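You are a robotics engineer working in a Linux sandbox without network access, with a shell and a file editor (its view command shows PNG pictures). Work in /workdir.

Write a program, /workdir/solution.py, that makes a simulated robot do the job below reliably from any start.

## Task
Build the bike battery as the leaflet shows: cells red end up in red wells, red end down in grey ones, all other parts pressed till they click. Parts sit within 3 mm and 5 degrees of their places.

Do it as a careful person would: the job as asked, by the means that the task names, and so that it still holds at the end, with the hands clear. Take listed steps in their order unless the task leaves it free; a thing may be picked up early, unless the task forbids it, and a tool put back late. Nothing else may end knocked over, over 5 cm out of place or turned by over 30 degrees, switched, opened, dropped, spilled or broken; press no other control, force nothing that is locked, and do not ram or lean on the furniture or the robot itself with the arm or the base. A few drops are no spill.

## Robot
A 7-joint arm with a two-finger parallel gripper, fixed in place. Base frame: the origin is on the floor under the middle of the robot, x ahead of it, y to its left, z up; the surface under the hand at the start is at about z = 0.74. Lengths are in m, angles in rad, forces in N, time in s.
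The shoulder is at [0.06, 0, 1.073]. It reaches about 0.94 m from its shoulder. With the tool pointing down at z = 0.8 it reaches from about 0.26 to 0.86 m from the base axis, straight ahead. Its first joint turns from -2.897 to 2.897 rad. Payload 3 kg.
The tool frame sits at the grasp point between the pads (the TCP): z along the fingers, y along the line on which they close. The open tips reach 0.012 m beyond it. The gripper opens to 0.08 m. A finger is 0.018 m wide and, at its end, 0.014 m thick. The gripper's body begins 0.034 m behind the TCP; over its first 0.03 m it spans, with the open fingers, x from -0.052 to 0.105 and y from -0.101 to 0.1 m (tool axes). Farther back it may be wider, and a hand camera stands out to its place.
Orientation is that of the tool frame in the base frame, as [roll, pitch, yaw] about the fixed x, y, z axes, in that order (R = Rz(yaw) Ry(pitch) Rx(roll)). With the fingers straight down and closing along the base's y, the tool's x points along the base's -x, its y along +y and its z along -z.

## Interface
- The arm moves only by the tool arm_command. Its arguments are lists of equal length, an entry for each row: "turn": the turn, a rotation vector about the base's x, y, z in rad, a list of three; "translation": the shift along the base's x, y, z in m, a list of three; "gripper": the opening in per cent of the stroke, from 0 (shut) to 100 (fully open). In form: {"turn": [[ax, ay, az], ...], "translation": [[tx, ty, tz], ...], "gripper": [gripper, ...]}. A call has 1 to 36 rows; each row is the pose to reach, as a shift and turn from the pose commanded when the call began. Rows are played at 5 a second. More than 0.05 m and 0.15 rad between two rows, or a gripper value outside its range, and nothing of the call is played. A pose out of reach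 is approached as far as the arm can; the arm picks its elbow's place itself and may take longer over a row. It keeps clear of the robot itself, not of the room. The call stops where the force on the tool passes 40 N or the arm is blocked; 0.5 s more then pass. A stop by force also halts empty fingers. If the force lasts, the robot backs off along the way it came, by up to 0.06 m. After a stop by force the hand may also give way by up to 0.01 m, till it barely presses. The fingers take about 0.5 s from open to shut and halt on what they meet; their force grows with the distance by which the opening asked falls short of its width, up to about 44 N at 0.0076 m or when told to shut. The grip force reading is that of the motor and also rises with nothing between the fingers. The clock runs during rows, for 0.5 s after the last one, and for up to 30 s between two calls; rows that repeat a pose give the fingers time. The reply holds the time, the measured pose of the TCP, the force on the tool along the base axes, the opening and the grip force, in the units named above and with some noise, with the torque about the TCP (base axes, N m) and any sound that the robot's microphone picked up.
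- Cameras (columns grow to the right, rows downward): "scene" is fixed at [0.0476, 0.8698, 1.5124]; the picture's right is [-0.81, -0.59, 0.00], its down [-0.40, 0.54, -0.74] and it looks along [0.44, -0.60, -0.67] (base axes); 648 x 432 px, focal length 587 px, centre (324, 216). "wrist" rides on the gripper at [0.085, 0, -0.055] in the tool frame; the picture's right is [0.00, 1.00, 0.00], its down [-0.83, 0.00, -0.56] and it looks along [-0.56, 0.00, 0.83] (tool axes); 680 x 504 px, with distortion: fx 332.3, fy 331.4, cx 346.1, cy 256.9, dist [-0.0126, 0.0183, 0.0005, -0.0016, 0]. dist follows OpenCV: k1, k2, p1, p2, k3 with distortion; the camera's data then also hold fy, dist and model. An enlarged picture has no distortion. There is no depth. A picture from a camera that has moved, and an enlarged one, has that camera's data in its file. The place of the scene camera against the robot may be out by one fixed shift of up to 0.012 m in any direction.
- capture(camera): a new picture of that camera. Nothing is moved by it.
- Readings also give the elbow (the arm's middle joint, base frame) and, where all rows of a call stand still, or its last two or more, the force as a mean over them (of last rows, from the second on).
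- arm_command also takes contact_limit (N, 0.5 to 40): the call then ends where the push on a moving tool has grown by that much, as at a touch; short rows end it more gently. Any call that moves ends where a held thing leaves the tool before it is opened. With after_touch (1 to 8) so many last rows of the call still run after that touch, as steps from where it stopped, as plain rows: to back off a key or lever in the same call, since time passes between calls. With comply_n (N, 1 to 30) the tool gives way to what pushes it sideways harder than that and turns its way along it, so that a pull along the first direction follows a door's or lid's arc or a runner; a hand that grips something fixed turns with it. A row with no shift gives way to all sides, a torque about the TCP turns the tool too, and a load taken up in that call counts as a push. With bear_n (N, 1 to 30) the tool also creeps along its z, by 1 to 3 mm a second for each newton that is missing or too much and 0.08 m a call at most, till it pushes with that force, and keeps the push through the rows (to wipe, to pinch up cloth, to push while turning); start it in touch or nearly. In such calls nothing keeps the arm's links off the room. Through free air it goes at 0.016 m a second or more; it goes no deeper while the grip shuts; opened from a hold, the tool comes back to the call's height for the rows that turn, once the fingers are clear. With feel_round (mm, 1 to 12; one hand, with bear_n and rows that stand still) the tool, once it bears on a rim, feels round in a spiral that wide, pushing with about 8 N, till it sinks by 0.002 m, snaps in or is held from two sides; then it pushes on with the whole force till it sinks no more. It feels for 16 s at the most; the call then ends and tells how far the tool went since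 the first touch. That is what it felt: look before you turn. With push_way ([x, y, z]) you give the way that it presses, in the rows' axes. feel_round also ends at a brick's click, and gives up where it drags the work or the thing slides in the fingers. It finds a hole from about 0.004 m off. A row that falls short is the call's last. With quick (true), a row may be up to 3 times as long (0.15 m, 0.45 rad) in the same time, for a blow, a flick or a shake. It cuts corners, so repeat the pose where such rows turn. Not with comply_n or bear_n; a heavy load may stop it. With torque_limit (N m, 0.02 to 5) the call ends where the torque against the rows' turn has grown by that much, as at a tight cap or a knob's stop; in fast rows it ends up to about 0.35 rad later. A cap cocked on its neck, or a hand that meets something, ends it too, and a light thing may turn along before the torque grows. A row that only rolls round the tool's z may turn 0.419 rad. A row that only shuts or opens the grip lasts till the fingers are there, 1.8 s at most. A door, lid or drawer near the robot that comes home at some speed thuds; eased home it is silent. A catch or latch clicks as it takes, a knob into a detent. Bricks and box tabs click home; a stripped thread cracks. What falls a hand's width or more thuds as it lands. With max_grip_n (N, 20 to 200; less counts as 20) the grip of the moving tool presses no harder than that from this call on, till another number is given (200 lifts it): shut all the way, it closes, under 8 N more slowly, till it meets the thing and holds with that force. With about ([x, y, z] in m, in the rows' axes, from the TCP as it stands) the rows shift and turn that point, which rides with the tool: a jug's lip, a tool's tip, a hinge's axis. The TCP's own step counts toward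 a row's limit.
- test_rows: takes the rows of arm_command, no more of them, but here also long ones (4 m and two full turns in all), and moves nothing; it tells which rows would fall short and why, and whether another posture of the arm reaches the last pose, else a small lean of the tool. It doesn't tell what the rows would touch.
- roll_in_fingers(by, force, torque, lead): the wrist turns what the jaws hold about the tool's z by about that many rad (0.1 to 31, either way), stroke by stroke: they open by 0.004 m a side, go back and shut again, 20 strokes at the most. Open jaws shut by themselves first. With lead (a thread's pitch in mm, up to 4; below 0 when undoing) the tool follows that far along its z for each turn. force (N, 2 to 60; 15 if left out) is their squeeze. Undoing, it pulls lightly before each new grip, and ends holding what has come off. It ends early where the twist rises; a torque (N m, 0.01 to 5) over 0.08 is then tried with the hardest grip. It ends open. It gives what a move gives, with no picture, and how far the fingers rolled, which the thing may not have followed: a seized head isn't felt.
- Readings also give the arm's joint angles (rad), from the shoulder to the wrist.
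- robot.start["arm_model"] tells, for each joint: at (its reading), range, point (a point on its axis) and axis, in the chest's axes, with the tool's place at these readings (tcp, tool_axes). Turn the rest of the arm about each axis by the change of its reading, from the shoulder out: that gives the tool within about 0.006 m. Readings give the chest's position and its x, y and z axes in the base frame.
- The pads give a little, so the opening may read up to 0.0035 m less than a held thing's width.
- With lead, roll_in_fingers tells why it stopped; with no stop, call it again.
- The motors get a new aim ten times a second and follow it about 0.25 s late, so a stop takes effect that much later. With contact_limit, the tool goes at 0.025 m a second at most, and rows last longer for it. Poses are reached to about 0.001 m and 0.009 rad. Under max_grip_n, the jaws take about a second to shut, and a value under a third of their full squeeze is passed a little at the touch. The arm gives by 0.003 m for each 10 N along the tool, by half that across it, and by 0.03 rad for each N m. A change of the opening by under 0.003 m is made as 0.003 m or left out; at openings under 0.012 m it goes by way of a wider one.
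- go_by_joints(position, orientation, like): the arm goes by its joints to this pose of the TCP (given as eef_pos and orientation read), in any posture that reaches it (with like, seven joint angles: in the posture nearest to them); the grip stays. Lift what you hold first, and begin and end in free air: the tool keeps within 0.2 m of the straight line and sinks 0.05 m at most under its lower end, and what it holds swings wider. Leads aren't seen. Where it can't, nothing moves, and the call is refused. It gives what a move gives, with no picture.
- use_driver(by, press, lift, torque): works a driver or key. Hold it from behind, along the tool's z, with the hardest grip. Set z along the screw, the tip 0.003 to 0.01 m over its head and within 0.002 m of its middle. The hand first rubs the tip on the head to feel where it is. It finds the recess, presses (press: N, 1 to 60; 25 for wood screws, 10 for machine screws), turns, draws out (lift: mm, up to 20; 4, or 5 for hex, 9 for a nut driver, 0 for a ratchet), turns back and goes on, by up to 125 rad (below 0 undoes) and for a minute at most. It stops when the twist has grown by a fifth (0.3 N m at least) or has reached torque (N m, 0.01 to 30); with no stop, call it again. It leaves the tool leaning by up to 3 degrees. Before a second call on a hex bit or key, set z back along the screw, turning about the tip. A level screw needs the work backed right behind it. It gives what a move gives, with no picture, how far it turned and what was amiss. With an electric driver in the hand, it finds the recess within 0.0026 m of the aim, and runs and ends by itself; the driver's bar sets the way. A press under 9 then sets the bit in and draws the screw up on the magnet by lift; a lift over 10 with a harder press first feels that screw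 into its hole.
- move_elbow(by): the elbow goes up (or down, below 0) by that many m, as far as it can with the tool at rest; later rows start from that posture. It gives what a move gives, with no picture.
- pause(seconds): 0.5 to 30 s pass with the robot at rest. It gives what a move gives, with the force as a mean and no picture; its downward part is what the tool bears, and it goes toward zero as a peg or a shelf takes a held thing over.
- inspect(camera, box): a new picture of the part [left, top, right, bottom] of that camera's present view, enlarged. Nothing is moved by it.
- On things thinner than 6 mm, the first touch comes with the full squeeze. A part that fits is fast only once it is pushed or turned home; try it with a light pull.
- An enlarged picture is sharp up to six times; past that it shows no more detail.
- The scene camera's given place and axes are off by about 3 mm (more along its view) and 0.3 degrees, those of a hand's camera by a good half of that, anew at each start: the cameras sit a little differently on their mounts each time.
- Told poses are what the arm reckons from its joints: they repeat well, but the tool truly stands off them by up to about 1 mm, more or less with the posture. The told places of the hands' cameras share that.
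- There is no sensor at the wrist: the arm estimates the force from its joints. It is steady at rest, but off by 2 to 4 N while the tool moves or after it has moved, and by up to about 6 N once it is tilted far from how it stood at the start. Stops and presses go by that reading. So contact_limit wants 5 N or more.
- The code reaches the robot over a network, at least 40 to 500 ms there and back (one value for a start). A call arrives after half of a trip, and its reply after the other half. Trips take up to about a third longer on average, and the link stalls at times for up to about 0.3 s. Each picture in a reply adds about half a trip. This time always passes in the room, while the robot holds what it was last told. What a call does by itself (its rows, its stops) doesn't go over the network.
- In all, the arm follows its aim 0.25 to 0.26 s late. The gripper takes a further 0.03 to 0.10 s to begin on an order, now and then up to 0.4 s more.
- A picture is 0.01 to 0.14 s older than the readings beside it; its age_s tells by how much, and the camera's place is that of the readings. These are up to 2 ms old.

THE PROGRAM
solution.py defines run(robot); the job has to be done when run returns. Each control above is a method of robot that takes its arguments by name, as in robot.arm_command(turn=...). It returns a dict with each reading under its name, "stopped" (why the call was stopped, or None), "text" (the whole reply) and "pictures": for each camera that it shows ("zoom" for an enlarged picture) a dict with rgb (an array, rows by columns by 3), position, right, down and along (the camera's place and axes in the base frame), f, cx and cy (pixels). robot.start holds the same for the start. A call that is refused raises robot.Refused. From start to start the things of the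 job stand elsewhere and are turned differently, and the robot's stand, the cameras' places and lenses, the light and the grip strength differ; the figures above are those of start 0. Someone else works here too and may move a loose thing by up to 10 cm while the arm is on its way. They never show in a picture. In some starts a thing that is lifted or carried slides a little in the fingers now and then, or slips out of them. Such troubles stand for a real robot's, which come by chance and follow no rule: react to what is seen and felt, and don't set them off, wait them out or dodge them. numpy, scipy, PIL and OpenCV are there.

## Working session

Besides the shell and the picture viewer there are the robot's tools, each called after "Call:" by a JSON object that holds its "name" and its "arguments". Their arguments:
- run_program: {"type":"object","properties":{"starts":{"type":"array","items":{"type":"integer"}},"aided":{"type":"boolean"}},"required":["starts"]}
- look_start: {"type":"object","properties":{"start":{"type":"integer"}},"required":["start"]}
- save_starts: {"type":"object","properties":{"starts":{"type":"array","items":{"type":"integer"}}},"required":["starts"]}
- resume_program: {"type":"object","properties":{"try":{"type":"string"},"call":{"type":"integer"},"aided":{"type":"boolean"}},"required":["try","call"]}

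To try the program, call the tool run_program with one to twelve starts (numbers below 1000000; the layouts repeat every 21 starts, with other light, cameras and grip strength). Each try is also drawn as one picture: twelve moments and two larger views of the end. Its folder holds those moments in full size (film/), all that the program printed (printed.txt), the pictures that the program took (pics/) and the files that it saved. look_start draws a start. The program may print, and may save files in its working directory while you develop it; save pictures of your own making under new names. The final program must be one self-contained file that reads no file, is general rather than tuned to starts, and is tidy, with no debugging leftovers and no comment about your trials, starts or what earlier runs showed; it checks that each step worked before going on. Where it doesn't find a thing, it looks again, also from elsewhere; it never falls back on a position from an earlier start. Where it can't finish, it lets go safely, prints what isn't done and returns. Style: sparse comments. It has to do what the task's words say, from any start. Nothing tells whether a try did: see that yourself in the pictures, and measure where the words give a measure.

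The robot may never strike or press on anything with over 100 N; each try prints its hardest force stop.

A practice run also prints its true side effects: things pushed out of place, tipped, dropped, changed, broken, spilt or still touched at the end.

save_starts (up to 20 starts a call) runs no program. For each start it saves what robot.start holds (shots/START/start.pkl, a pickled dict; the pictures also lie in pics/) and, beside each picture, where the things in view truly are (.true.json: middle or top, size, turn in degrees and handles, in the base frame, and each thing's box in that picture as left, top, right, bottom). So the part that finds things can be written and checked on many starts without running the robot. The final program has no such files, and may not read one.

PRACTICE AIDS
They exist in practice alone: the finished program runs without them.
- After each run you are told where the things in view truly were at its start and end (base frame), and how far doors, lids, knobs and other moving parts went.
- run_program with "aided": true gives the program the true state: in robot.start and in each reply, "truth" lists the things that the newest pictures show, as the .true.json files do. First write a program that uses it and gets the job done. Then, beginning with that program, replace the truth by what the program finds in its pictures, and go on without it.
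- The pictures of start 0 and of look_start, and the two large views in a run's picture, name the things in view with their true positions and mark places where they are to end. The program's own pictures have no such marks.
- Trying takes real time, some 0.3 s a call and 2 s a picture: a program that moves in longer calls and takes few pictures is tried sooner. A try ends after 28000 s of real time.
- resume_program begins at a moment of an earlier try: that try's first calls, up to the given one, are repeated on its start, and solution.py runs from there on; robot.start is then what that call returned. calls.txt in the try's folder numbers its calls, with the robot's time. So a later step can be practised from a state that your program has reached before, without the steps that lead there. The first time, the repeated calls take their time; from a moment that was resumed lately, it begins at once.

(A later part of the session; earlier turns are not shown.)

```bash
cd /workdir && cat src/09_job.py
```

```text
# ---------------------------------------------------------------- the job

SURVEY = [(-200, 400, 50, 400), (-200, 140, 50, 140), (-200, -140, 50, -140), (-200, -400, 50, -400),
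          (140, -330, 20, -400), (100, -80, 0, -150), (100, 80, 0, 150), (140, 330, 20, 400)]
CLOSE_UPS = [(-60, 0, (0, 80, -140)), (0, -30, (0, 0, -160)), (0, 0, (0, -100, -140)), (0, 0, (80, 100, -130)),
             (90, 0, (80, 0, -130)), (90, 25, (0, 0, -160)), (170, 0, (0, 100, -140)), (170, -30, (0, -50, -160))]
PARTS = ((CELL, 10), (BRIDGE, 5), (FUSE, 1), (CAP, 1), (BOARD, 1))


class Eyes:
    """Finds things and keeps the room's record of them true."""

    def __init__(self, room):
        self.room, self.arm = room, room.arm
        self.case = None
        self.gripped = np.eye(4)
        self.fresh = False

    def first_look(self):
        room, arm = self.room, self.arm
        scene = View(arm.robot.start["pictures"]["scene"])
        way = scene.on_level([scene.c], room.table)[0] - room.kin.shoulder
        foot = room.kin.shoulder * (1, 1, 0) + Z * room.table
        for aside, height in ((0, 0.42), (0.35, 0.42), (-0.35, 0.42), (0, 0.5), (0.7, 0.45), (-0.7, 0.45)):
            out = heading(np.arctan2(way[1], way[0]) + aside)
            room.travel(*room.viewpoint(foot + 0.33 * out + Z * height, foot + 0.6 * out, out))
            view = arm.capture()
            self.case = find_case(view, room.table)
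            if self.case is not None:
                return view
        raise Trouble("the battery case was not found")

    def close_ups(self):
        room, views = self.room, []
        for yaw, tilt, offset in CLOSE_UPS:
            T = self.case @ shift(0, 0, 0.035) @ turn(Z * yaw * DEG) @ frame(Y, -Z) @ turn(Y * tilt * DEG) @ shift(np.array(offset) * MM)
            q = room.kin.solve(T)
            if q is not None and room.kin.strain(q) < 2 and room.arm_gaps(q, room.obstacles(), room.load())[0] > 0.01:
                room.travel(T, q)
                views.append(self.arm.zoom(apply(self.case, CASE.points), 0.01))
        return views

    def tour(self, offset=(0, 0, 0)):
        views = []
        self.arm.opening = STROKE
        for x, y, to_x, to_y in SURVEY:
            eye, target = apply(self.case, np.array([np.add((x, y, 420), offset), (to_x, to_y, 0)]) * MM)
            self.room.travel(*self.room.viewpoint(eye, target, np.sign(to_x - x) * self.case[:3, 0]))
            views.append(self.arm.capture())
        return views

    def begin(self):
        room, arm = self.room, self.arm
        views = [self.first_look()]
        room.walls = [Boxes.spanning((230, 600, -330, 330, 0, 150), (300, 600, -330, 330, 0, 330),
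                                     (-400, 300, -600, 600, 0, 100)).at(self.case)]
        close = self.close_ups()
        views += self.tour()
        arm.learning = False
        self.case, arm.correction, share = calibrate([arm.corrected(v) for v in close + views], self.case)
        if share < 0.4:
            raise Trouble("the case could not be measured")
        room.table = self.case[2, 3]
        room.things = [Thing(CASE, self.case)]
        self.survey(views)

    def survey(self, views=()):
        """Finds all loose things anew; looks again from elsewhere while some are missing."""
        room, views = self.room, list(views) or self.tour()
        for offset in ((-60, 70, -40), None):
            hull = Hull(views, self.case, *BENCH)
            known = [t for t in room.things if t.placed or t.kind is CASE]
            whole = True
            for kind, count in ((LEAFLET, 1), (COVER, 1), (TRAY, 1), (STAND, 1)) + PARTS:
                count -= sum(t.kind is kind for t in known)
                found = locate(hull, kind, count, known) if count else []
                if kind in FURNITURE:
                    found = found or [t for t in room.things if t.kind is kind]
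                known += [t if kind in FURNITURE else levelled(t, room.table, known) for t in found]
                whole &= len(found) == count
                if kind is COVER:
                    hull.look_past([(t.kind.solids, t.T) for t in known if t.kind in (LEAFLET, COVER) or t.placed])
            if whole or offset is None:
                break
            views += self.tour(offset)
        room.things, self.fresh = known, True
        corners = cv2.convexHull(np.argwhere(hull.top)[:, ::-1].astype(np.int32))[:, 0]
        room.set_top(apply(hull.origin, np.c_[corners * hull.STEP, np.zeros(len(corners))]))
        room.walls = [Boxes.spanning((530, 700, -900, 900, -100, 1200), margin=10).at(self.case)]

    def others(self, thing):
        return shapes([t for t in self.room.things if t is not self.room.held], thing.middle(), thing)

    def confirm(self, view, thing, reaches):
        """Fits a resting thing to one view."""
        kind, others = thing.kind, self.others(thing)
        yaw = 0 if kind.round and abs(thing.T[2, 2]) > 0.99 else 0.1
        slack = (0.005, 0.005, 0.0003, 0, 0, yaw) if thing.level else (0.003, 0.003, 0.002, 0.04, 0.04, 0.05)
        T, share = fit([view], kind.solids, thing.T, slack, np.array(reaches) * MM, others)
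        like = likeness([view], kind, T, others)
        note('wide' if reaches[0] > 3 else 'close', thing, T, share, like, view)
        if not share + min(np.nan_to_num(like), 0.6) > (0.5 if self.fresh else 0.9):
            raise Trouble(f"the {kind.name} is not where it was")
        thing.T = T

    def watch(self, view, near):
        """Makes sure that nothing has been put down round a place since the survey."""
        room = self.room
        ring = near * (1, 1, 0) + Z * room.table + np.array([r * heading(a) for r in np.arange(0, 0.17, 0.02) for a in np.arange(0, 6.2, 0.2)])
        known = room.obstacles()
        if room.held:
            known = Boxes.join([known, room.held.kind.boxes.at(view.hand @ room.in_hand)])
        known.half = known.half + 5 * MM
        bare = view.free() * view.mask([ring[room.inland(ring) > 0.025]]) * (1 - view.mask(known.corners()))
        found = False
        for colour in ("red", "teal", "orange", "yellow", "blue", "green", "dark"):
            size = int((14 if colour == "dark" else 6) * MM * view.f[0] / max(view.depth(near), 0.1))
            found |= cv2.erode(bare * (view.score(colour) > 170), np.ones((size, size), np.uint8), borderValue=0).any()
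        if found:
            note('stranger', self.fresh)
        if found and not self.fresh:
            raise Trouble("something has been moved")

    def in_hand(self, view):
        """Fits the held thing, which can slide and pivot between the pads."""
        room = self.room
        kind = room.held.kind
        others = shapes(room.things, view.hand[:3, 3], room.held)

        def tried(start, slack, reaches):
            T, share = fit([view], kind.solids, view.hand @ start, slack, np.array(reaches) * MM, others, view.hand)
            return share, inv(view.hand) @ T

        share, T = tried(self.gripped, (0.0004, 0.0003, 0.0004, 0.004, 0.006, 0.004), (2, 1.2, 0.8))
        if share < 0.8:
            down = view.hand[2, :3] * (-1, 0, -1)
            starts = [shift(far * down) @ turn(Y * angle * DEG) @ self.gripped for far in (0, 0.004, 0.009) for angle in (0, -12, 12)]
            found = [tried(start, (0.002, 0.0003, 0.002, 0.004, 0.06, 0.004), (5, 3, 2, 1.2, 0.8)) for start in starts]
            better, slid = max(((s - 10 * apart(F, T)[0] - 0.3 * apart(F, T)[1], F) for s, F in found), key=lambda f: f[0])
            if better > max(share + 0.25, 0.55):
                note('slide', round(share, 2), round(better, 2), d6(slid, self.gripped))
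                self.gripped = T = slid
        note('hand', room.held, T, share, likeness([view], kind, view.hand @ T, others), view)
        room.in_hand = T

    def case_in(self, view):
        """The case as it shows in one near view, which takes out the arm's error at this posture."""
        room, back = self.room, inv(self.case)
        fixed = [t for t in room.things if t.placed and t.kind in (BRIDGE, FUSE)]
        solids = LANDMARKS + [Solid(apply(back @ t.T, s.points), s.colour) for t in fixed for s in t.kind.solids if s.colour != "metal"]
        others = shapes([t for t in room.things if t not in fixed and t.kind is not CASE], self.case[:3, 3], room.held)
        others.append((room.held.kind.solids, view.hand @ room.in_hand))
        T, share = fit([view], solids, self.case, (0.0005, 0.0005, 0.0004, 0, 0, 0.002), np.array([2.5, 1.5, 1, 0.8]) * MM, others)
        note('case', room.held, T, share, 0, view)
        return T if share > 0.3 else self.case


class Hands:
    """Takes things and puts them down."""

    def __init__(self, room, eyes, planner):
        self.room, self.arm, self.eyes, self.planner = room, room.arm, eyes, planner
        self.empty = 0.0

    def reach(self, thing, hold):
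        """Brings the open hand before a thing and looks at it closely."""
        room, arm = self.room, self.arm
        arm.opening = hold.opening
        before = hold.tool @ shift(0, 0, -BACK)
        above = shift(0, 0, max(0, -room.headroom(before))) @ before
        room.travel(above, room.kin.solve(above, hold.q))
        was, view = thing.T, arm.capture()
        self.eyes.confirm(view, thing, (6, 4, 3, 2))
        self.eyes.watch(view, thing.middle())
        hold.T, was = thing.T @ inv(was) @ hold.T, thing.T
        self.move(hold.tool @ shift(0, 0, -BACK))
        self.eyes.confirm(arm.zoom(apply(thing.T, thing.kind.points), 0.01), thing, (3, 2, 1.2, 0.8))
        hold.T = thing.T @ inv(was) @ hold.T

    def move(self, T, step=0.03):
        self.arm.straight(T, step)
        self.feel()
        if self.arm.stopped:
            raise Trouble(f"the arm was stopped ({self.arm.stopped})")

    def lost(self):
        return self.room.held is not None and self.arm.width < self.empty

    def feel(self):
        if self.lost():
            raise Trouble(f"the {self.room.held.kind.name} slipped out of the fingers")

    def take(self, thing, hold):
        room, arm = self.room, self.arm
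        self.reach(thing, hold)
        tool = hold.tool
        self.move(tool @ shift(0, 0, -0.028))
        arm.straight(tool, step=0.005, contact_limit=9)
        if apart(arm.T, tool)[0] > 2.5 * MM:
            arm.straight(tool @ shift(0, 0, -BACK))
            raise Trouble(f"the fingers met something on the way to the {thing.kind.name}")
        arm.settle(tool)
        soft = thing.kind is CAP
        arm.set_opening(hold.grip.width - 0.0075 if soft else 0, 3)
        note('grip', arm.width / MM, arm.reply["gripper_force"])
        if not max(arm.opening + MM, 0 if soft else hold.grip.width - 3.7 * MM) < arm.width < hold.grip.width + 2 * MM:
            arm.set_opening(hold.opening)
            arm.straight(tool @ shift(0, 0, -BACK))
            raise Trouble(f"the {thing.kind.name} was not gripped")
        room.held, room.in_hand = thing, inv(arm.T) @ hold.T
        room.in_hand[1, 3] = inv(hold.grip.T)[1, 3]
        self.empty = max(arm.opening + 0.9 * MM, 0 if soft else arm.width - 2.5 * MM)
        self.eyes.gripped, self.eyes.fresh = room.in_hand, False
        self.move(shift(0, 0, 0.045) @ arm.aim, 0.012)
        self.check()

    def check(self):
        """Looks at the held thing."""
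        room, arm = self.room, self.arm
        self.feel()
        self.eyes.in_hand(arm.zoom(apply(arm.T @ room.in_hand, room.held.kind.points), 0.012))

    def slid(self, hold):
        far, turned = apart(inv(self.room.in_hand), hold.grip.T)
        return far > 2.5 * MM or turned > 4 * DEG

    def release(self, opening):
        room, arm = self.room, self.arm
        room.held.T = arm.T @ room.in_hand
        room.held = None
        arm.set_opening(opening, 3)
        arm.straight(arm.aim @ shift(0, 0, -BACK), step=0.015)

    def hover(self, hold, height):
        room = self.room
        above = shift(0, 0, height) @ hold.T @ inv(room.in_hand)
        room.travel(above, room.kin.solve(above, hold.q))

    def lay(self, hold):
        """Sets the held thing down. False if it has slid in the fingers on the way."""
        self.hover(hold, 0.03)
        self.check()
        if self.slid(hold):
            return False
        self.set_down(hold)
        return True

    def set_down(self, hold):
        room, arm, thing = self.room, self.arm, self.room.held
        tool = hold.T @ inv(room.in_hand)
        self.move(shift(0, 0, 0.007) @ tool)
        arm.straight(shift(0, 0, -0.005) @ tool, step=0.0015, contact_limit=5)
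        self.release(hold.opening)
        thing.T = shift(0, 0, hold.T[2, 3] - thing.T[2, 3]) @ thing.T
        thing.level = True

    def fit_in(self, hold, place):
        """Puts the held thing in its place. False if it is still in the hand."""
        room, arm, eyes, thing = self.room, self.arm, self.eyes, self.room.held
        self.hover(hold, place.lift)
        self.check()
        if self.slid(hold):
            return False
        tool = eyes.case_in(arm.capture()) @ inv(eyes.case) @ hold.T @ inv(room.in_hand)
        start = shift(0, 0, place.entry + 0.005) @ tool
        self.move(start, 0.015)
        arm.settle(start)
        clicks = arm.clicks
        if not self.lower(tool, place):
            self.feel()
            self.move(shift(0, 0, place.lift) @ tool, 0.01)
            return False
        if thing.kind is not CELL:
            self.snap(clicks, tool)
            note('seated', d6(arm.T, tool), arm.force)
        self.release(hold.opening)
        thing.T = place.T
        if thing.kind is not CELL and arm.clicks == clicks:
            self.press_on(thing)
        thing.placed, place.thing = True, thing
        return True

    def lower(self, tool, place):
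        """Goes down till the thing rests on something, and tells whether it is inside its seat."""
        arm = self.arm
        inside = tool[2, 3] + place.play
        arm.straight(shift(0, 0, -0.003) @ tool, step=0.003, contact_limit=7)
        note('touch', d6(arm.T, tool), arm.force)
        self.feel()
        if inside < arm.T[2, 3] < tool[2, 3] + place.entry + 0.003:
            arm.play([arm.aim] * 3, bear_n=10, feel_round=4, push_way=[0, 0, -1])
            arm.aim = arm.T
            arm.straight(shift(0, 0, tool[2, 3] - 0.003 - arm.T[2, 3]) @ arm.T, step=0.003, contact_limit=7)
            note('felt', d6(arm.T, tool), arm.force)
        return arm.T[2, 3] < inside

    def press(self, clicks, floor):
        """Pushes straight down, harder and harder, till a click is heard. True if the part sank without one."""
        arm = self.arm
        touch, idle, sunk = arm.T, arm.force, 0
        for _ in range(18):
            height = arm.T[2, 3]
            if arm.clicks > clicks or height < floor or sunk > 1:
                break
            aside = touch[:2, 3] - arm.T[:2, 3] + (arm.force - idle)[:2] * 0.08 * MM
            if not arm.play([shift(*aside, -0.0022 if arm.force[2] < 33 else -0.006) @ arm.aim] * 3, loaded=True):
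                break
            sunk = sunk + 1 if sunk and height - arm.T[2, 3] < 0.6 * MM else height - arm.T[2, 3] >= 0.6 * MM
            note('press', (arm.T[:3, 3] - touch[:3, 3]) / MM, arm.force, arm.clicks - clicks)
        arm.play([arm.T], loaded=True)
        arm.aim = arm.T
        return arm.clicks == clicks and arm.T[2, 3] >= floor and touch[2, 3] - arm.T[2, 3] > 0.8 * MM

    def snap(self, clicks, tool):
        """Presses a part home. A catch takes only a well centred part, so it is eased and shifted till it does."""
        arm = self.arm
        first = arm.T
        way = np.arctan2(*(tool - first)[1::-1, 3])
        for angle in (0, 60, -60, 120, -120, 180):
            if not self.press(clicks, tool[2, 3] - 0.003):
                return
            aside = shift(0.9 * MM * heading(way + angle * DEG) + 0.5 * MM * Z) @ first
            arm.play([aside] * 2, loaded=True)
            arm.play([shift(aside[:3, 3] - arm.T[:3, 3] - MM * Z) @ aside] * 2, loaded=True)
            note('shifted', d6(arm.T, tool))
        self.press(clicks, tool[2, 3] - 0.003)

    def press_on(self, thing):
        """Presses a part home with the shut fingers."""
        room, arm = self.room, self.arm
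        holds = self.planner.holds(twins(thing.kind, thing.T), PRESSES[thing.kind], [thing], sides=((0, 0),))
        hold = min(holds, key=lambda h: h.cost + (h.grip.cost if h.grip else 0))
        if hold.grip is None:
            raise Trouble(f"the {thing.kind.name} cannot be pressed")
        arm.opening = 0
        above = shift(0, 0, 0.025) @ hold.tool
        room.travel(above, room.kin.solve(above, hold.q))
        arm.settle(above)
        clicks = arm.clicks
        arm.straight(shift(0, 0, -0.003) @ hold.tool, step=0.003, contact_limit=7)
        self.snap(clicks, hold.tool)
        arm.straight(above)
        if arm.clicks == clicks:
            raise Trouble(f"the {thing.kind.name} did not click")

    def slide(self, thing, here, there):
        """Draws a lying thing over the table with the fingertips."""
        arm = self.arm
        way = there.T @ inv(here.T)
        self.reach(thing, here)
        self.move(shift(0, 0, 0.012) @ here.tool)
        arm.straight(shift(0, 0, -0.006) @ here.tool, step=0.002, contact_limit=5)
        start = arm.T
        arm.straight(way @ start, step=0.005, bear_n=5, push_way=[0, 0, -1])
        thing.T = arm.T @ inv(start) @ thing.T
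        arm.aim = arm.T
        self.move(shift(0, 0, 0.04) @ arm.T)
        self.eyes.confirm(arm.capture(), thing, (14, 10, 6, 4, 3, 2))

    def let_go(self):
        """Lifts the hand out from between the things, and sets down what it holds on a free spot."""
        room, arm = self.room, self.arm
        if self.lost():
            room.held = None
        arm.aim = arm.T
        if room.held is None and arm.opening < arm.width - MM:
            arm.set_opening(arm.width + 0.008)
        arm.straight(shift(0, 0, np.clip(0.03 - room.headroom(arm.T), 0.01, 0.12)) @ arm.T, step=0.015)
        if room.held:
            self.check()
            hold = self.planner.aside(room.held, Grip(inv(room.in_hand), arm.width))
            if hold.grip is None:
                raise Trouble(f"there is no room to put down the {room.held.kind.name}")
            self.hover(hold, 0.03)
            self.set_down(hold)


class Job:
    def __init__(self, robot):
        self.arm = Arm(robot)
        self.room = Room(self.arm)
        self.planner = Planner(self.room)
        self.eyes = Eyes(self.room)
        self.hands = Hands(self.room, self.eyes, self.planner)
        self.steps = []

    def candidates(self, place):
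        loose = [t for t in self.room.things if t.kind is place.kind and not t.placed]
        right = [t for t in loose if place.kind is not CELL or t.T[2, 2] * place.T[2, 2] > -0.3]
        return sorted(right or loose, key=lambda t: np.linalg.norm(t.middle() - place.T[:3, 3]))

    def place_of(self, thing):
        return next(p for step in self.steps for p in step if p.kind is thing.kind and p.thing is None)

    def advance(self, place):
        """One move that brings a place nearer to being filled: of its part, or of a thing in the way."""
        things = self.candidates(place)
        if not things:
            raise Trouble(f"{place.name} was not found")
        if any(self.shift_thing(thing, place) for thing in things):
            return
        for thing in things:
            for other in self.planner.blockers(thing, place) or [thing]:
                if other is not thing and self.shift_thing(other, self.place_of(other), park=True):
                    return
                if other.kind is COVER:
                    cost, here, there = self.planner.drag(other)
                    if np.isfinite(cost):
                        note('plan', 'drag', cost, here, there)
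                        return self.hands.slide(other, here, there)
        raise Trouble(f"no way was found to put {place.name} in its place")

    def shift_thing(self, thing, place, park=False):
        """Takes a thing to its place or to where it can be gripped better. False if there is no way to."""
        hands = self.hands
        cost, here, there = self.planner.move(thing, place, park=park)
        if not np.isfinite(cost):
            return False
        note('plan', place.name, cost, here, there)
        hands.take(thing, here)
        for attempt in range(7):
            if hands.slid(there) or attempt == 4:
                grip = Grip(inv(self.room.in_hand), there.grip.width, 0, there.grip.fits)
                cost, _, there = self.planner.move(thing, place, grip, park or attempt >= 4)
                if not np.isfinite(cost):
                    break
                note('plan', 'again', cost, there, there)
            if hands.fit_in(there, place) if there.home else hands.lay(there):
                return True
        raise Trouble(f"the {thing.kind.name} could not be put down")

    def recover(self):
        for attempt in range(3):
            try:
                self.hands.let_go()
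                return self.eyes.survey()
            except Trouble as trouble:
                print(f"Setback: {trouble}.")
        raise Trouble("the arm could not get clear")

    def work(self):
        for step in self.steps:
            for place in step:
                for attempt in range(14):
                    checkpoint(self)
                    try:
                        if place.thing is None:
                            self.advance(place)
                    except Trouble as trouble:
                        print(f"Setback: {trouble}.")
                        DBG['setbacks'] = DBG.get('setbacks', 0) + 1
                        if DBG['setbacks'] > 4:
                            raise
                        self.recover()
                    if place.thing:
                        break
                else:
                    raise Trouble(f"{place.name} could not be put in its place")
```

```bash
cd /workdir && cat dev/x_dbg.py dev/x1.py dev/off.py dev/d3.py dev/q1.py dev/lg.sh dev/show.py dev/common.py; ls dev runs shots | head -150
```

```text
import pickle, time, os, re
np.set_printoptions(precision=2, suppress=True, linewidth=220)
KINDS={k.name:k for k in (CASE,CELL,BRIDGE,BOARD,FUSE,CAP,COVER,TRAY,STAND,LEAFLET)}
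DBG={'job':None,'calls':0,'verbose':True}
def d6(A,B):
    return np.r_[(A[:3,3]-B[:3,3])/MM, turn_of(A@inv(B))/DEG]
def record(tag,thing,view):
    job=DBG['job']; r=job.room
    v={k:x for k,x in vars(view).items() if k not in('rgb','scores','hidden')}
    v['png']=cv2.imencode('.png',(view.rgb*255).round().astype(np.uint8))[1]
    with open('fits.pkl','ab') as f:
        pickle.dump(dict(tag=tag,n=DBG['calls'],view=v,index=r.things.index(thing),things=[(t.kind.name,{k:x for k,x in vars(t).items() if k!='kind'}) for t in r.things],
            in_hand=r.in_hand,gripped=job.eyes.gripped,case=job.eyes.case,table=r.table,edges=r.edges),f)
def note(tag,*a):
    job=DBG['job']; n=DBG['calls']
    if tag in('wide','close','hand','case'): record(tag,a[0],a[4])
    if tag in('wide','close'): print(f'  [{n}] {tag} {a[0].kind.name} moved {d6(a[1],a[0].T)} share {a[2]:.2f} like {a[3]:.2f}')
    elif tag=='hand':
        print(f'  [{n}] hand moved {d6(a[1],job.eyes.gripped)} share {a[2]:.2f} like {a[3]:.2f}')
    elif tag=='case': print(f'  [{n}] case {d6(a[1],job.eyes.case)} share {a[2]:.2f}')
    elif tag=='plan':
        f=lambda h:f't{np.degrees(np.arccos(-h.tool[2,2].clip(-1,1))):.0f}o{(h.opening-h.grip.width)/2/MM:.0f}'
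        print(f'[{n}] t={job.arm.reply["time"]:.0f} PLAN {a[0]} {a[1]:.1f} w{a[2].grip.width/MM:.0f} {f(a[2])}>{f(a[3])} home={a[3].home} from {apply(inv(job.eyes.case),a[2].T[:3,3])/MM}')
    else: print(f'  [{n}]',tag,*a)
class Proxy:
    def __init__(s,r): s.r=r; s.start=r.start; s.Refused=r.Refused; s.last=None
    def __getattr__(s,name):
        f=getattr(s.r,name)
        def g(**k):
            DBG['calls']+=1
            r=f(**k)
            if 'eef_pos' in r:
                extra=[l for l in r['text'].split('\n') if not re.match(r'(time|eef_pos|orientation|wrist_force|torque|gripper_width|gripper_force|joint angles|elbow|chest|mean force|mean torque|joints allow)',l) and l.strip()]
                opts={a:b for a,b in k.items() if a not in('turn','translation','gripper','position','orientation','like')}
                if extra or r['stopped'] or (opts and 'contact_limit' not in opts) or name!='arm_command':
                    job=DBG['job']; p=np.array(r['eef_pos'])
                    if job.eyes.case is not None: p=apply(inv(job.eyes.case),p)
                    print(f'    [{DBG["calls"]}] {name} {opts} at {p/MM} F {np.array(r["wrist_force"])} w {r["gripper_width"]/MM:.1f} | {" ".join(extra).replace("the force on the tool changed by as much as was asked; the commanded pose now lies on the","touch")[:260]}')
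            return r
        return g
def checkpoint(job):
    a,r=job.arm,job.room
    st=dict(kin=vars(a.kin),arm={k:v for k,v in vars(a).items() if k not in('robot','kin','reply','lens')},lens={k:v for k,v in vars(a.lens).items() if k!='rgb'},
        room={k:v for k,v in vars(r).items() if k in('table','edges','surface','in_hand')},walls=[vars(w) for w in r.walls],
        things=[(t.kind.name,{k:v for k,v in vars(t).items() if k!='kind'}) for t in r.things],held=r.things.index(r.held) if r.held else None,
        eyes={k:v for k,v in vars(job.eyes).items() if k not in('room','arm')},hands={k:v for k,v in vars(job.hands).items() if isinstance(v,(int,float,np.ndarray))},
        filled=[r.things.index(p.thing) if p.thing else None for s in job.steps for p in s],calls=DBG['calls'])
    pickle.dump(st,open(f'ck{DBG["calls"]}.pkl','wb'))
def restore(robot,path):
    st=pickle.load(open(path,'rb')); job=Job.__new__(Job); a=Arm.__new__(Arm); a.kin=Kinematics.__new__(Kinematics); vars(a.kin).update(st['kin']); vars(a).update(st['arm'])
    a.lens=View.__new__(View); vars(a.lens).update(st['lens']); a.robot=Proxy(robot); a.reply={'time':0}
    job.arm=a; r=job.room=Room(a); vars(r).update(st['room']); r.walls=[Boxes(**w) for w in st['walls']]
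    for n,v in st['things']:
        t=Thing(KINDS[n],None); vars(t).update(v); r.things.append(t)
    r.held=None if st['held'] is None else r.things[st['held']]
    job.planner=Planner(r); job.eyes=Eyes(r); vars(job.eyes).update(st['eyes']); job.hands=Hands(r,job.eyes,job.planner); vars(job.hands).update(st['hands'])
    job.steps=places(job.eyes.case)
    for p,k in zip(sum(job.steps,[]),st['filled']): p.thing=None if k is None else r.things[k]
    DBG['job']=job; DBG['calls']=st['calls']
    return job
def fresh(robot):
    job=DBG['job']=Job(Proxy(robot))
    job.eyes.begin(); job.steps=places(job.eyes.case)
    print('case',job.eyes.case[:3,3]/MM,d6(job.arm.correction,np.eye(4)),len(job.room.things))
    return job
def run(robot):
    import io,contextlib,traceback
    log=open('log.txt','w',buffering=1); job=None
    with contextlib.redirect_stdout(log):
        try:
            job=fresh(robot); job.work(); checkpoint(job)
        except Exception:
            traceback.print_exc(file=log)
    L=open('log.txt').read().split('\n')
    print('\n'.join(l[:130] for l in L if re.search('Setback|Error|Trouble|stranger|slide|felt|again|drag',l) and 'raise' not in l)[-900:])
    print('END',job and sum(p.thing is not None for s in job.steps for p in s))
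import glob,sys
for f in sorted(glob.glob('/workdir/src/0*.py'))+['/workdir/dev/x_dbg.py']: exec(compile(open(f).read(),f,'exec'))
sys.path.insert(0,'/workdir/dev'); from tile import tile
class NoRobot: start=None; Refused=Exception
def load(run,n): return restore(NoRobot(),f'/workdir/runs/{run}/ck{n}.pkl')
exec(open('/workdir/dev/common.py').read())
names={CELL:'battery cell',BRIDGE:'cell bridge',BOARD:'control board'}
for s in map(int,sys.argv[1:]):
    B,C,V=survey(s); S=[v for v in V if v.tag!='cal']; t0=time.time()
    H=Hull(S,B,(-0.27,-0.72,0),(0.54,0.72,0.1)); tr=truth(s)
    m=np.argwhere(H.top)*3; line=f'{s} {B[2,3]/MM:.1f} {C[:3,3]/MM} {turn_of(C)/DEG} table x {m[:,1].min()-270} {m[:,1].max()-270} y {m[:,0].min()-720} {m[:,0].max()-720}'
    known=[Thing(CASE,B)]
    for k,n in ((LEAFLET,1),(COVER,1),(TRAY,1),(STAND,1),(CELL,10),(BRIDGE,5),(FUSE,1),(CAP,1),(BOARD,1)):
        LOG.clear(); new=locate(H,k,n,known); 
        if k not in FURNITURE: [levelled(t,B[2,3],known) for t in new]
        known+=new
        if k is COVER: H.look_past([(t.kind.solids,t.T) for t in known[1:]])
        line+=f' | {k.name[-5:]} {len(new)}/{len(LOG)} {min(l[3] for l in LOG):.2f}'+(f' L{sum(not t.level for t in new)}' if k not in FURNITURE and not all(t.level for t in new) else '')
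        if k in names:
            P=np.array([t['centre'] for t in tr if t['name']==names[k]]); TT=[t for t in tr if t['name']==names[k]]
            e=[np.linalg.norm(P-t.middle(),axis=1) for t in new]; line+=f' e{max(x.min() for x in e)/MM:.1f}'
            if any(abs(np.degrees(np.arccos(t.T[2,2].clip(-1,1)))-TT[x.argmin()]['tilt'])>4 for t,x in zip(new,e)): line+=' TILT'
        if k in (FUSE,CAP,COVER): line+=' '+'xyz'[np.abs(new[0].T[2,:3]).argmax()]
    print(line,f'{time.time()-t0:.0f}s',flush=True)
    pickle.dump((B,C,[(t.kind.name,t.T,t.level) for t in known],H.top,H.origin),open(f'/workdir/dev/world{s}.pkl','wb'))
    ims=[]
    for k in (FUSE,COVER):
        t=[t for t in known if t.kind is k][0]; v=min(S,key=lambda v:np.linalg.norm(v.project(t.middle()[None])[0]-(340,200)))
        w=int(k.radius*2.6*332/v.depth(t.middle())); ims.append(cv2.resize(cv2.getRectSubPix(draw(v,k.solids,t.T,col=(255,0,255)),(w,w),tuple(v.project(t.middle()[None])[0])),(160,160),interpolation=cv2.INTER_CUBIC))
    cv2.imwrite(f'/workdir/v/s{s:02d}.png',np.hstack(ims))
exec(open('/workdir/dev/off.py').read())
job=load('017_start5',266); room=job.room; place=job.steps[2][1]; thing=job.candidates(place)[0]
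cost,here,there=job.planner.move(thing,place); print(here.q,job.arm.q)
job.arm.opening=here.opening
before=here.tool@shift(0,0,-BACK); above=shift(0,0,max(0,-room.headroom(before)))@before
print(room.headroom(before),above[:3,3],room.kin.solve(above,here.q),room.kin.solve(before,here.q))
goal=room.kin.solve(above,here.q); print(room.arm_gaps([job.arm.q,goal],room.obstacles(),room.load()))
for level in (0,0.025,0.05,.1): print(room.raised(goal,level,0),room.raised(job.arm.q,level,0))
k=room.kin; print(k.low,k.high,k.upper,k.fore,k.hand,k.shoulder)
for T in (here.tool,before,above,shift(0,0,.025)@above):
    q=k.postures(T,np.arange(k.low[6],k.high[6],0.002))[0]; print(len(q),q[k.strain(q).argmin()],k.strain(q).min(), k.solve(T))
#!/bin/sh
# run from to
awk -v a=$2 -v b=$3 '{ if (match($0,/\[[0-9]+\]/)) n=substr($0,RSTART+1,RLENGTH-2)+0; if (n>=a && n<=b) print }' /workdir/runs/$1/log.txt | grep -v "stops so far: [0-9]*, the hardest at [0-9]* N$" | grep -v "go_by_joints {} at.*| $" | sed 's/stops so far: [0-9]*, the hardest at [0-9]* N//; s/touch row.s line, as far along as the tool got/touch/; s/arm_command //' | cut -c1-${4:-190}
exec(open('/workdir/dev/rec.py').read())
ims=[]
for a in sys.argv[2:]:
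    run,ns=a.split(':'); run=run if '_' in run else run.replace('.','_start').zfill(3)
    for o in records(run,None,None,[int(n) for n in ns.split(',')]):
        NOTES.clear(); k=o.thing.kind
        try:
            if o.tag=='hand': T0=o.view.hand@o.eyes.gripped; o.eyes.in_hand(o.view); T=o.view.hand@o.room.in_hand; S=k.solids
            elif o.tag=='case': T0=o.eyes.case; o.eyes.case_in(o.view); T=NOTES[-1][2]; S=LANDMARKS
            else: T0=o.thing.T; S=k.solids; o.eyes.confirm(o.view,o.thing,(6,4,3,2) if o.tag=='wide' else (3,2,1.2,.8)); T=o.thing.T
        except Trouble: T=NOTES[-1][2]
        ims.append(draw(o.view,[(S,T0,(255,0,255)),(S,T,(0,255,0))],f'{run[:3]}.{run[9:]} {o.n} {o.tag}'))
c=int(sys.argv[1]); w=min(680,1800//c); tile(ims,c,size=(w,w*504//680))
import glob, pickle, sys, time
for f in sorted(glob.glob('/workdir/src/0*.py')): exec(compile(open(f).read(), f, 'exec'))
sys.path.insert(0,'/workdir/dev')
from tile import tile
np.set_printoptions(precision=2,suppress=True,linewidth=200)
def mkview(d, width=0.08, gains=np.ones(3)):
    G=d['given']
    v = View(dict(rgb=d['rgb'],f=d['f'][0],fy=d['f'][1],cx=d['c'][0]+.5,cy=d['c'][1]+.5,dist=d['dist'],down=G[:3,1],along=G[:3,2],position=G[:3,3]),gains)
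    v.T,v.told,v.hand=d['T'],d['told'],d['hand']; v.width=width; v.hidden=[(finger_solids(width), v.hand)]
    return v
def bgr(v): return np.ascontiguousarray((v.rgb[:,:,::-1]*255).clip(0,255).astype(np.uint8))
def draw(v,solids,T,others=(),im=None,col=(255,255,0)):
    if im is None: im=bgr(v)
    pts,n,k=outline(v,solids,T,others,3)
    for u in v.project(apply(T,pts)): cv2.circle(im,tuple(np.int32(u*16)),12,col,-1,cv2.LINE_AA,4)
    return im
def survey(s):
    d=glob.glob(f'/workdir/runs/00[89]_start{s}/log.pkl')[0]
    B,C,log=pickle.load(open(d,'rb'))
    V=[]
    for t,x in log:
        v=mkview(x,gains=balance(log[0][1]['rgb'])); v.tag=t; V.append(v)
    import os
    f=f'/workdir/dev/cal{s}.pkl'
    if not os.path.exists(f):
        for v in V: v.T=v.told
        pickle.dump(calibrate(V,B)[:2],open(f,'wb'))
    B,C=pickle.load(open(f,'rb'))
    for v in V: v.T=v.told@C
    return B,C,V
def truth(s):
    import json
    out=[]
    for f in glob.glob(f'/workdir/shots/{s}/pics/*.true.json'):
        for t in json.load(open(f))['things']:
            if not any(o['name']==t['name'] and o['centre']==t['centre'] for o in out): out.append(t)
    return out
def rect(v,T,xr,yr,z,res):
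    xs=np.arange(xr[0],xr[1],res); ys=np.arange(yr[0],yr[1],res)
    G=np.stack(list(np.meshgrid(xs,ys,indexing='ij'))+[np.full((len(xs),len(ys)),z)],-1)*MM
    u=v.project(apply(T,G)).astype(np.float32)
    return cv2.remap(bgr(v),u[...,0],u[...,1],cv2.INTER_CUBIC)
def shapefit(views,make,x0,T,slack,xs,reaches,others=()):
    x0=np.array(x0,float); xs=np.array(xs,float); n=len(x0)
    for reach in reaches:
        S=make(x0); dS=[make(x0+np.eye(n)[i]*0.01) for i in range(n)]
        seen=[]
        for iv,v in enumerate(views):
            m=measure(v,S,T,others,reach)
            if not m: continue
            allp=np.vstack([s.points for s in S if s.colour]); dall=np.stack([(np.vstack([s.points for s in d if s.colour])-allp)/1e-5 for d in dS],-1)
            sc=max(v.depth(T[:3,3]),0.03)/v.f[0]
            _,_,piece=outline(v,S,T,others,max(2.5,0.5*MM/sc))
            own=np.concatenate([np.full(len(s.points),k) for k,s in enumerate(S) if s.colour])
            d=np.linalg.norm(m[0][:,None]-allp[None],axis=2)+(piece[:,None]!=own[None])*1
            i0=d.argmin(1); a=allp[i0]; e=m[0]-a; f=allp[None]-a[:,None]
            L=np.linalg.norm(f,axis=2)+1e-12
            bad=np.linalg.norm(e,axis=1)[:,None]+d-L+(L<1e-9); i1=bad.argmin(1); t=(np.linalg.norm(e,axis=1)/L[np.arange(len(i1)),i1]).clip(0,1)[:,None,None]
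            seen.append((v,m,dall[i0]*(1-t)+dall[i1]*t))
        def misses(x):
            M=nudged(T,x[:6])
            return np.concatenate([((v.project(apply(M,m[0]+dp@x[6:]))*m[1]).sum(1)-m[2])*m[4] for v,m,dp in seen])
        w=np.concatenate([m[3] for _,m,_ in seen])
        x,left=solve(misses,w,np.r_[slack,xs*MM],np.zeros(6+n),max(reach/4,2e-4))
        T=nudged(T,x[:6]); x0=x0+x[6:]/MM
    k=w>0.2
    print('pose',T[:3,3]*1000,Rotation.from_matrix(T[:3,:3]).as_euler('xyz',degrees=True),'x',x0,'found',k.mean().round(2),'mad mm',(np.median(np.abs(left[k]))/MM).round(3))
    return x0,T
KINDS={k.name:k for k in (CASE,CELL,BRIDGE,BOARD,FUSE,CAP,COVER,TRAY,STAND,LEAFLET)}
def world(s):
    B,C,L,mask,origin=pickle.load(open(f'/workdir/dev/world{s}.pkl','rb'))
    things=[]
    for n,T,l in L:
        t=Thing(KINDS[n],T); t.level=l; things.append(t)
    return B,C,things,mask,origin
def crops(S,p,r,things=(),n=8,size=200):
    row=[]
    for v in S:
        u=v.project(p[None])[0]
        if v.inside(u,0):
            im=bgr(v); w=int(2*r*v.f[0]/v.depth(p)); k=size/w
            im=cv2.warpAffine(im,np.array([[k,0,size/2-k*u[0]],[0,k,size/2-k*u[1]]]),(size,size),flags=cv2.INTER_CUBIC)
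            for t in things:
                pts,_,_=outline(v,t.kind.solids,t.T,(),3)
                for q in v.project(apply(t.T,pts)): cv2.circle(im,tuple(np.int32((q-u)*k+size/2)),1,(255,0,255),-1)
            row.append(im)
    return (row+[np.zeros((size,size,3),np.uint8)]*n)[:n]
dev:
c0.py
c1.py
cal0.pkl
cal1.pkl
cal10.pkl
cal11.pkl
cal12.pkl
cal13.pkl
cal14.pkl
cal15.pkl
cal16.pkl
cal17.pkl
cal18.pkl
cal19.pkl
cal2.pkl
cal3.pkl
cal4.pkl
cal5.pkl
cal6.pkl
cal7.pkl
cal8.pkl
cal9.pkl
common.py
d1.py
d2.py
d3.py
ed.py
g1.pkl
g1.py
g2.py
g3.py
g4.py
g5.py
g6.py
g7.py
geo.py
hand.py
k0.py
k1.py
lg.sh
lib0.py
map.py
off.py
old_find.py
p1.py
p2.py
p3.py
p4.py
p5.py
q1.py
r1.py
r2.py
rec.py
s1.py
s2.py
s3.py
s4.py
s5.py
show.py
tile.py
tune.py
w1.py
world0.pkl
world1.pkl
world10.pkl
world11.pkl
world12.pkl
world13.pkl
world14.pkl
world15.pkl
world16.pkl
world17.pkl
world18.pkl
world19.pkl
world2.pkl
world3.pkl
world4.pkl
world5.pkl
world6.pkl
world7.pkl
world8.pkl
world9.pkl
x1.py
x2.py
x3.py
x4.py
x_cal.py
x_dbg.py
x_survey.py

runs:
002_start0
003_start0
004_start0
005_start0
006_start0
007_start1
008_start0
008_start1
008_start2
008_start3
008_start4
008_start5
008_start6
008_start7
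008_start8
008_start9
009_start10
009_start11
009_start12
009_start13
009_start14
009_start15
009_start16
009_start17
009_start18
009_start19
010_start0
011_start0
012_start0
013_start0
013_start2
014_start1
014_start3
014_start4
014_start5
014_start8
014_start9
015_start4
016_start4
017_start10
017_start11
017_start3
017_start5
017_start6
017_start7

shots:
0
1
10
11
12
13
14
15
16
17
18
```

View /workdir/start0/pics/000_scene.png

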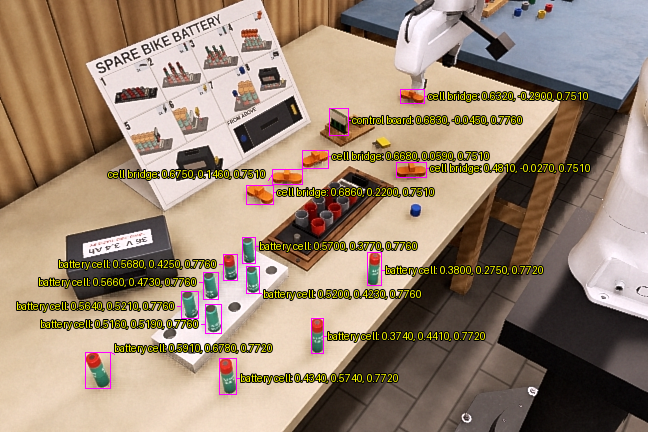

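```bash
cd /workdir && ls runs/017_start7 | head -60; ls runs/017_start7/film; cat dev/rec.py dev/x4.py dev/p1.py; tail -30 runs/017_start7/printed.txt
```

```text
calls.txt
ck110.pkl
ck131.pkl
ck153.pkl
ck170.pkl
ck189.pkl
ck211.pkl
ck233.pkl
ck253.pkl
ck273.pkl
ck290.pkl
ck308.pkl
ck333.pkl
ck356.pkl
ck37.pkl
ck385.pkl
ck412.pkl
ck439.pkl
ck465.pkl
ck488.pkl
ck504.pkl
ck550.pkl
ck56.pkl
ck590.pkl
ck90.pkl
film
film.png
fits.pkl
log.txt
pics
printed.txt
solution.py
00_0s.png
01_35s.png
02_85s.png
03_122s.png
04_152s.png
05_234s.png
06_294s.png
07_406s.png
08_505s.png
09_692s.png
10_811s.png
11_903s.png
import glob,sys,pickle,time
for f in sorted(glob.glob('/workdir/src/0*.py')): exec(open(f).read())
np.set_printoptions(precision=2, suppress=True, linewidth=220)
sys.path.insert(0,'/workdir/dev'); from tile import tile
KINDS={k.name:k for k in (CASE,CELL,BRIDGE,BOARD,FUSE,CAP,COVER,TRAY,STAND,LEAFLET)}
def d6(A,B): return np.r_[(A[:3,3]-B[:3,3])/MM, turn_of(A@inv(B))/DEG]
class NS: pass
def records(run,tags=None,kinds=None,ns=None):
    with open(f'/workdir/runs/{run}/fits.pkl','rb') as f:
        while True:
            try: r=pickle.load(f)
            except EOFError: return
            if tags and r['tag'] not in tags or kinds and r['things'][r['index']][0] not in kinds or ns and r['n'] not in ns: continue
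            v=View.__new__(View); vars(v).update(r['view']); v.rgb=cv2.imdecode(v.png,1)/np.float32(255); v.scores={}; v.hidden=[(finger_solids(v.width),v.hand)]
            room=Room.__new__(Room); room.things=[]; room.table=r['table']; room.edges=r['edges']; room.in_hand=r['in_hand']; room.arm=None; room.walls=[]
            for n,x in r['things']:
                t=Thing(KINDS[n],None); vars(t).update(x); room.things.append(t)
            o=NS(); o.view=v; o.room=room; o.thing=room.things[r['index']]; room.held=o.thing if r['tag'] in('hand','case') else None
            o.eyes=Eyes(room); o.eyes.case=r['case']; o.eyes.gripped=r['gripped']; o.n=r['n']; o.tag=r['tag']; o.run=run
            yield o
def draw(view,items,label='',gamma=0.8,scale=1):
    im=(view.rgb[...,::-1]**gamma*255).astype(np.uint8).copy()
    im=cv2.resize(im,None,fx=scale,fy=scale,interpolation=cv2.INTER_CUBIC)
    for solids,T,col in items:
        p,_,_=outline(view,solids,T,(),5)
        for u in view.project(apply(T,p)): cv2.circle(im,tuple(((u+0.5)*scale-0.5).round().astype(int)),1,col,-1)
    cv2.putText(im,label,(4,20),0,0.7,(255,0,255),2)
    return im
NOTES=[]
def note(*a): NOTES.append(a)
def run(robot):
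    job=restore(robot,'/workdir/runs/014_start4/ck442.pkl'); job.arm.robot=robot
    arm,room,eyes,hands=job.arm,job.room,job.eyes,job.hands
    place=job.steps[5][0]; thing=job.candidates(place)[0]
    cost,here,there=job.planner.move(thing,place)
    import io,contextlib
    with contextlib.redirect_stdout(io.StringIO()):
        hands.take(thing,here)
    print('w',arm.width/MM,arm.reply['gripper_force'])
    for o in (15.4,12.4,12.0,0):
        arm.set_opening(o*MM,3); print(o,'w',arm.width/MM,arm.reply['gripper_force'])
    with contextlib.redirect_stdout(io.StringIO()):
        hands.hover(there,place.lift); hands.check()
        tool=eyes.case_in(arm.capture())@inv(eyes.case)@there.T@inv(room.in_hand)
    print('w',arm.width/MM,arm.reply['gripper_force'])
    C=eyes.case[:3,:3]
    def st(): return np.r_[C.T@(arm.T[:3,3]-tool[:3,3])/MM, C.T@arm.force].round(1)
    for dx,dy in ((0,0),(0,-0.8),(-0.8,0),(-0.8,-1.2)):
        t=shift(C@np.array([dx,dy,0])*MM)@tool
        start=shift(0,0,0.016)@t
        arm.straight(start,0.015); arm.settle(start); idle=arm.force
        arm.straight(shift(0,0,-0.003)@t,step=0.003,contact_limit=7)
        print('TRIAL',dx,dy,st(),'w',arm.width/MM); c=arm.clicks; touch=arm.T
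        if arm.T[2,3]-t[2,3]<0.005:
            L=[]
            for k in range(12):
                aside=(touch[:3,3]-arm.T[:3,3])[:2]
                arm.play([shift(*aside,-0.002)@arm.aim]*3,loaded=True)
                L.append(f'{st()[2]}/{arm.force[2]:.0f}')
                if arm.clicks>c or arm.force[2]>30: break
            print('   ',*L,st(),arm.clicks-c)
            arm.play([arm.T],loaded=True); arm.aim=arm.T
            fs=[]
            for k in range(12):
                arm.play([shift(0,0,0.002)@arm.aim]*2,loaded=True); fs.append(f'{st()[2]}/{arm.force[2]:.0f}')
                if st()[2]>8: break
            print('   pull',*fs, arm.reply['text'].partition('heard:')[2][:30])
        arm.aim=arm.T
exec(open('/workdir/dev/common.py').read())
class FakeArm:
    def __init__(s,st): s.kin=Kinematics(st); s.width=s.opening=0.08
def mkroom(s):
    B,C,things,mask,origin=world(s)
    room=Room(FakeArm(pickle.load(open(f'/workdir/shots/{s}/start.pkl','rb'))))
    room.table=B[2,3]; room.things=things
    ij=cv2.convexHull(np.argwhere(mask)[:,::-1].astype(np.int32))[:,0]
    room.set_top(apply(origin,np.c_[ij*0.003,0*ij[:,0]]))
    room.walls=[Boxes.spanning((530,700,-900,900,-100,1200),margin=10).at(B)]
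    return B,room
def desc(h):
    z=h.tool[:3,2]; return f't{np.degrees(np.arccos(-z[2])):.0f}o{(h.opening-h.grip.width)/2/MM:.0f}'
def say(m,t): return f'({m[0]:.1f} w{m[1].grip.width/MM:.0f} {desc(m[1])}>{desc(m[2])}'+(' askew' if not t.kind.round and apart(m[1].T,t.T)[1]%np.pi>0.1 and apart(m[1].T,t.T)[1]<3 else '')+(' tray' if not m[2].home and t.kind is FUSE and m[2].T[2,3]>0.76 else '')+')'
if __name__=='__main__':
  for s in map(int,sys.argv[1:]):
    B,room=mkroom(s); P=Planner(room); t0=time.time(); line=f'{s}:'; PL=places(B); worst=0
    for place in sum(PL,[]):
        kind=place.kind; G=place.T
        ts=[t for t in room.things if t.kind is kind and not t.placed]
        ts.sort(key=lambda t:(-round(t.T[2,2]*G[2,2]) if kind is CELL else 0,np.linalg.norm(t.middle()-P.kin.shoulder)))
        t=ts[0]; line+=' '+kind.name[-3:]
        for hop in range(7):
            t1=time.time(); m=P.move(t,place); u=t
            if not np.isfinite(m[0]):
                bl=P.blockers(t,place)
                if bl:
                    u=bl[0]; line+=f'<{len(bl)}{u.kind.name}'; m=P.move(u,[p for p in sum(PL,[]) if p.kind is u.kind][0],park=True)
                if not np.isfinite(m[0]) and u.kind is COVER:
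                    m=P.drag(u); line+='DRAG'
                    if m[1]: line+=f'{apply(inv(B),apply(m[2].T,COVER.middle))-apply(inv(B),u.middle())}{apart(m[1].T,m[2].T)[1]/DEG:.0f}'
                if not np.isfinite(m[0]): line+='!FAIL'; break
            worst=max(worst,time.time()-t1)
            if kind in(CELL,BRIDGE) and m[0]<2.5: line+=f'{m[0]:.1f}'
            else: line+=say(m,u)
            u.T=m[2].T
            if m[2].home: break
        t.T=G; t.placed=True
    print(line.replace(' ell',' ').replace(' dge',' b'),f'{time.time()-t0:.0f}s {worst:.0f}s',flush=True)
Setback: the arm was stopped on its way (stopped in row 8: the held thing left the tool; the commanded pose is now the measured on
Setback: the arm was stopped on its way (stopped in row 5: the held thing left the tool; the commanded pose is now the measured on
  [500] slide 0.35 0.96 [ 0.12  0.    2.19  0.02 -0.23 -0.04]
Setback: the fuse is not where it was.
Setback: the fuse was not found.
Setback: the fuse was not found.
<run_path>.Trouble: the fuse was not found
END 16
```

```bash
cd /workdir && dev/lg.sh 017_start7 56 135 220; echo ....; dev/lg.sh 017_start7 488 600 200
```

```text
[56] t=102 PLAN a cell, red end up 0.0 w18 t0o8>t0o8 home=True from [ 28.32 230.53  36.5 ]
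  [60] wide cell moved [ 0.12 -0.26 -0.06  0.    0.    0.  ] share 0.85 like 0.85
  [62] close cell moved [-0.03 -0.19  0.02  0.    0.    0.  ] share 0.77 like 0.92
  [67] grip 18.0 34.9
  [69] hand moved [-0.29  0.23 -0.37 -0.15  0.11  0.  ] share 0.69 like 0.92
    [70] {} at [ 34.17  35.45 168.13] F [-0.1  0.6 -0.1] w 0.0 | stopped in row 8: the held thing left the tool; the commanded pose is now the measured one
Setback: the arm was stopped on its way (stopped in row 8: the held thing left the tool; the commanded pose is now the measured one).
[90] t=152 PLAN a cell, red end up 0.0 w18 t0o8>t0o8 home=True from [-68.5  302.26  32.5 ]
  [93] wide cell moved [ 0.17 -0.3  -0.    0.    0.    0.  ] share 0.92 like 0.96
  [95] close cell moved [-0.19  0.15  0.03  0.    0.    0.  ] share 0.94 like 0.97
  [98] grip 18.4 34.8
  [100] hand moved [ 0.09  0.05 -0.02 -0.04  0.16  0.  ] share 0.99 like 0.95
  [103] hand moved [ 0.3   0.06 -0.08 -0.03  0.25 -0.  ] share 0.84 like 0.92
  [104] case [ 0.14 -0.19  0.03  0.    0.   -0.01] share 0.67
    [108] {'contact_limit': 7} at [ 19.38 -26.35  65.03] F [-0.1  0.6  0.6] w 18.4 | stopped in row 12: touch
  [108] touch [ 0.51 -0.22  0.37  0.08  0.04  0.02] [-0.1  0.6  0.6]
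[110] t=195 PLAN a cell, red end up 0.3 w18 t10o8>t10o8 home=True from [-42.49 441.85  32.5 ]
  [113] wide cell moved [ 0.28 -0.49 -0.03  0.    0.    0.  ] share 0.80 like 0.70
  [115] close cell moved [-0.15  0.18  0.08  0.    0.    0.  ] share 0.79 like 0.76
  [119] grip 18.4 34.5
  [121] hand moved [ 0.06 -0.11 -0.29  0.32  0.14  0.05] share 0.96 like 0.90
  [125] hand moved [ 0.09 -0.01 -0.14  0.16  0.19  0.03] share 0.96 like 0.98
  [126] case [-0.01  0.18  0.04  0.    0.    0.01] share 0.67
    [129] {'contact_limit': 7} at [-18.63  -0.06  65.13] F [-0.3 -0.9  1.3] w 18.0 | stopped in row 12: touch
  [129] touch [ 0.28 -0.09  0.56  0.15  0.36  0.29] [-0.3 -0.9  1.3]
[131] t=228 PLAN a cell, red end up 0.4 w18 t20o8>t20o8 home=True from [-90.46 497.42  32.5 ]
  [135] wide cell moved [ 0.17 -0.22 -0.03  0.    0.    0.  ] share 0.75 like 0.66
....
[488] t=721 PLAN the fuse 7.9 w29 t0o8>t0o8 home=False from [  46.63 -521.41    4.5 ]
  [490] wide fuse moved [-0.17 -0.38 -0.03 -0.    0.    0.58] share 0.90 like 0.92
  [492] close fuse moved [-0.37  0.36 -0.07 -0.   -0.   -0.16] share 0.95 like 0.74
  [495] grip 28.400000000000002 35.1
  [497] hand moved [ 0.3   0.01  0.05 -0.   -0.01 -0.02] share 0.67 like 0.80
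  [500] slide 0.35 0.96 [ 0.12  0.    2.19  0.02 -0.23 -0.04]
  [500] hand moved [0. 0. 0. 0. 0. 0.] share 0.35 like 0.99
    [502] {'contact_limit': 5} at [ 12.14 204.15  41.23] F [0.3 0.7 1.6] w 28.1 | stopped in row 8: touch
[504] t=750 PLAN the fuse 3.3 w29 t40o8>t50o8 home=True from [ -1.91 212.15  28.5 ]
  [508] wide fuse moved [-0.32  0.24 -0.09 -0.    0.    0.41] share 0.99 like 0.60
  [510] close fuse moved [-0.53  2.53  0.03  0.   -0.   -1.73] share 0.10 like 0.00
Setback: the fuse is not where it was.
Setback: the fuse was not found.
Setback: the fuse was not found.
Traceback (most recent call last):
  File "solution.py", line 1958, in run
    job=fresh(robot); job.work(); checkpoint(job)
                      ~~~~~~~~^^
  File "solution.py", line 1877, in work
    self.advance(place)
    ~~~~~~~~~~~~^^^^^^^
  File "solution.py", line 1828, in advance
    raise Trouble(f"{place.name} was not found")
<run_path>.Trouble: the fuse was not found
```

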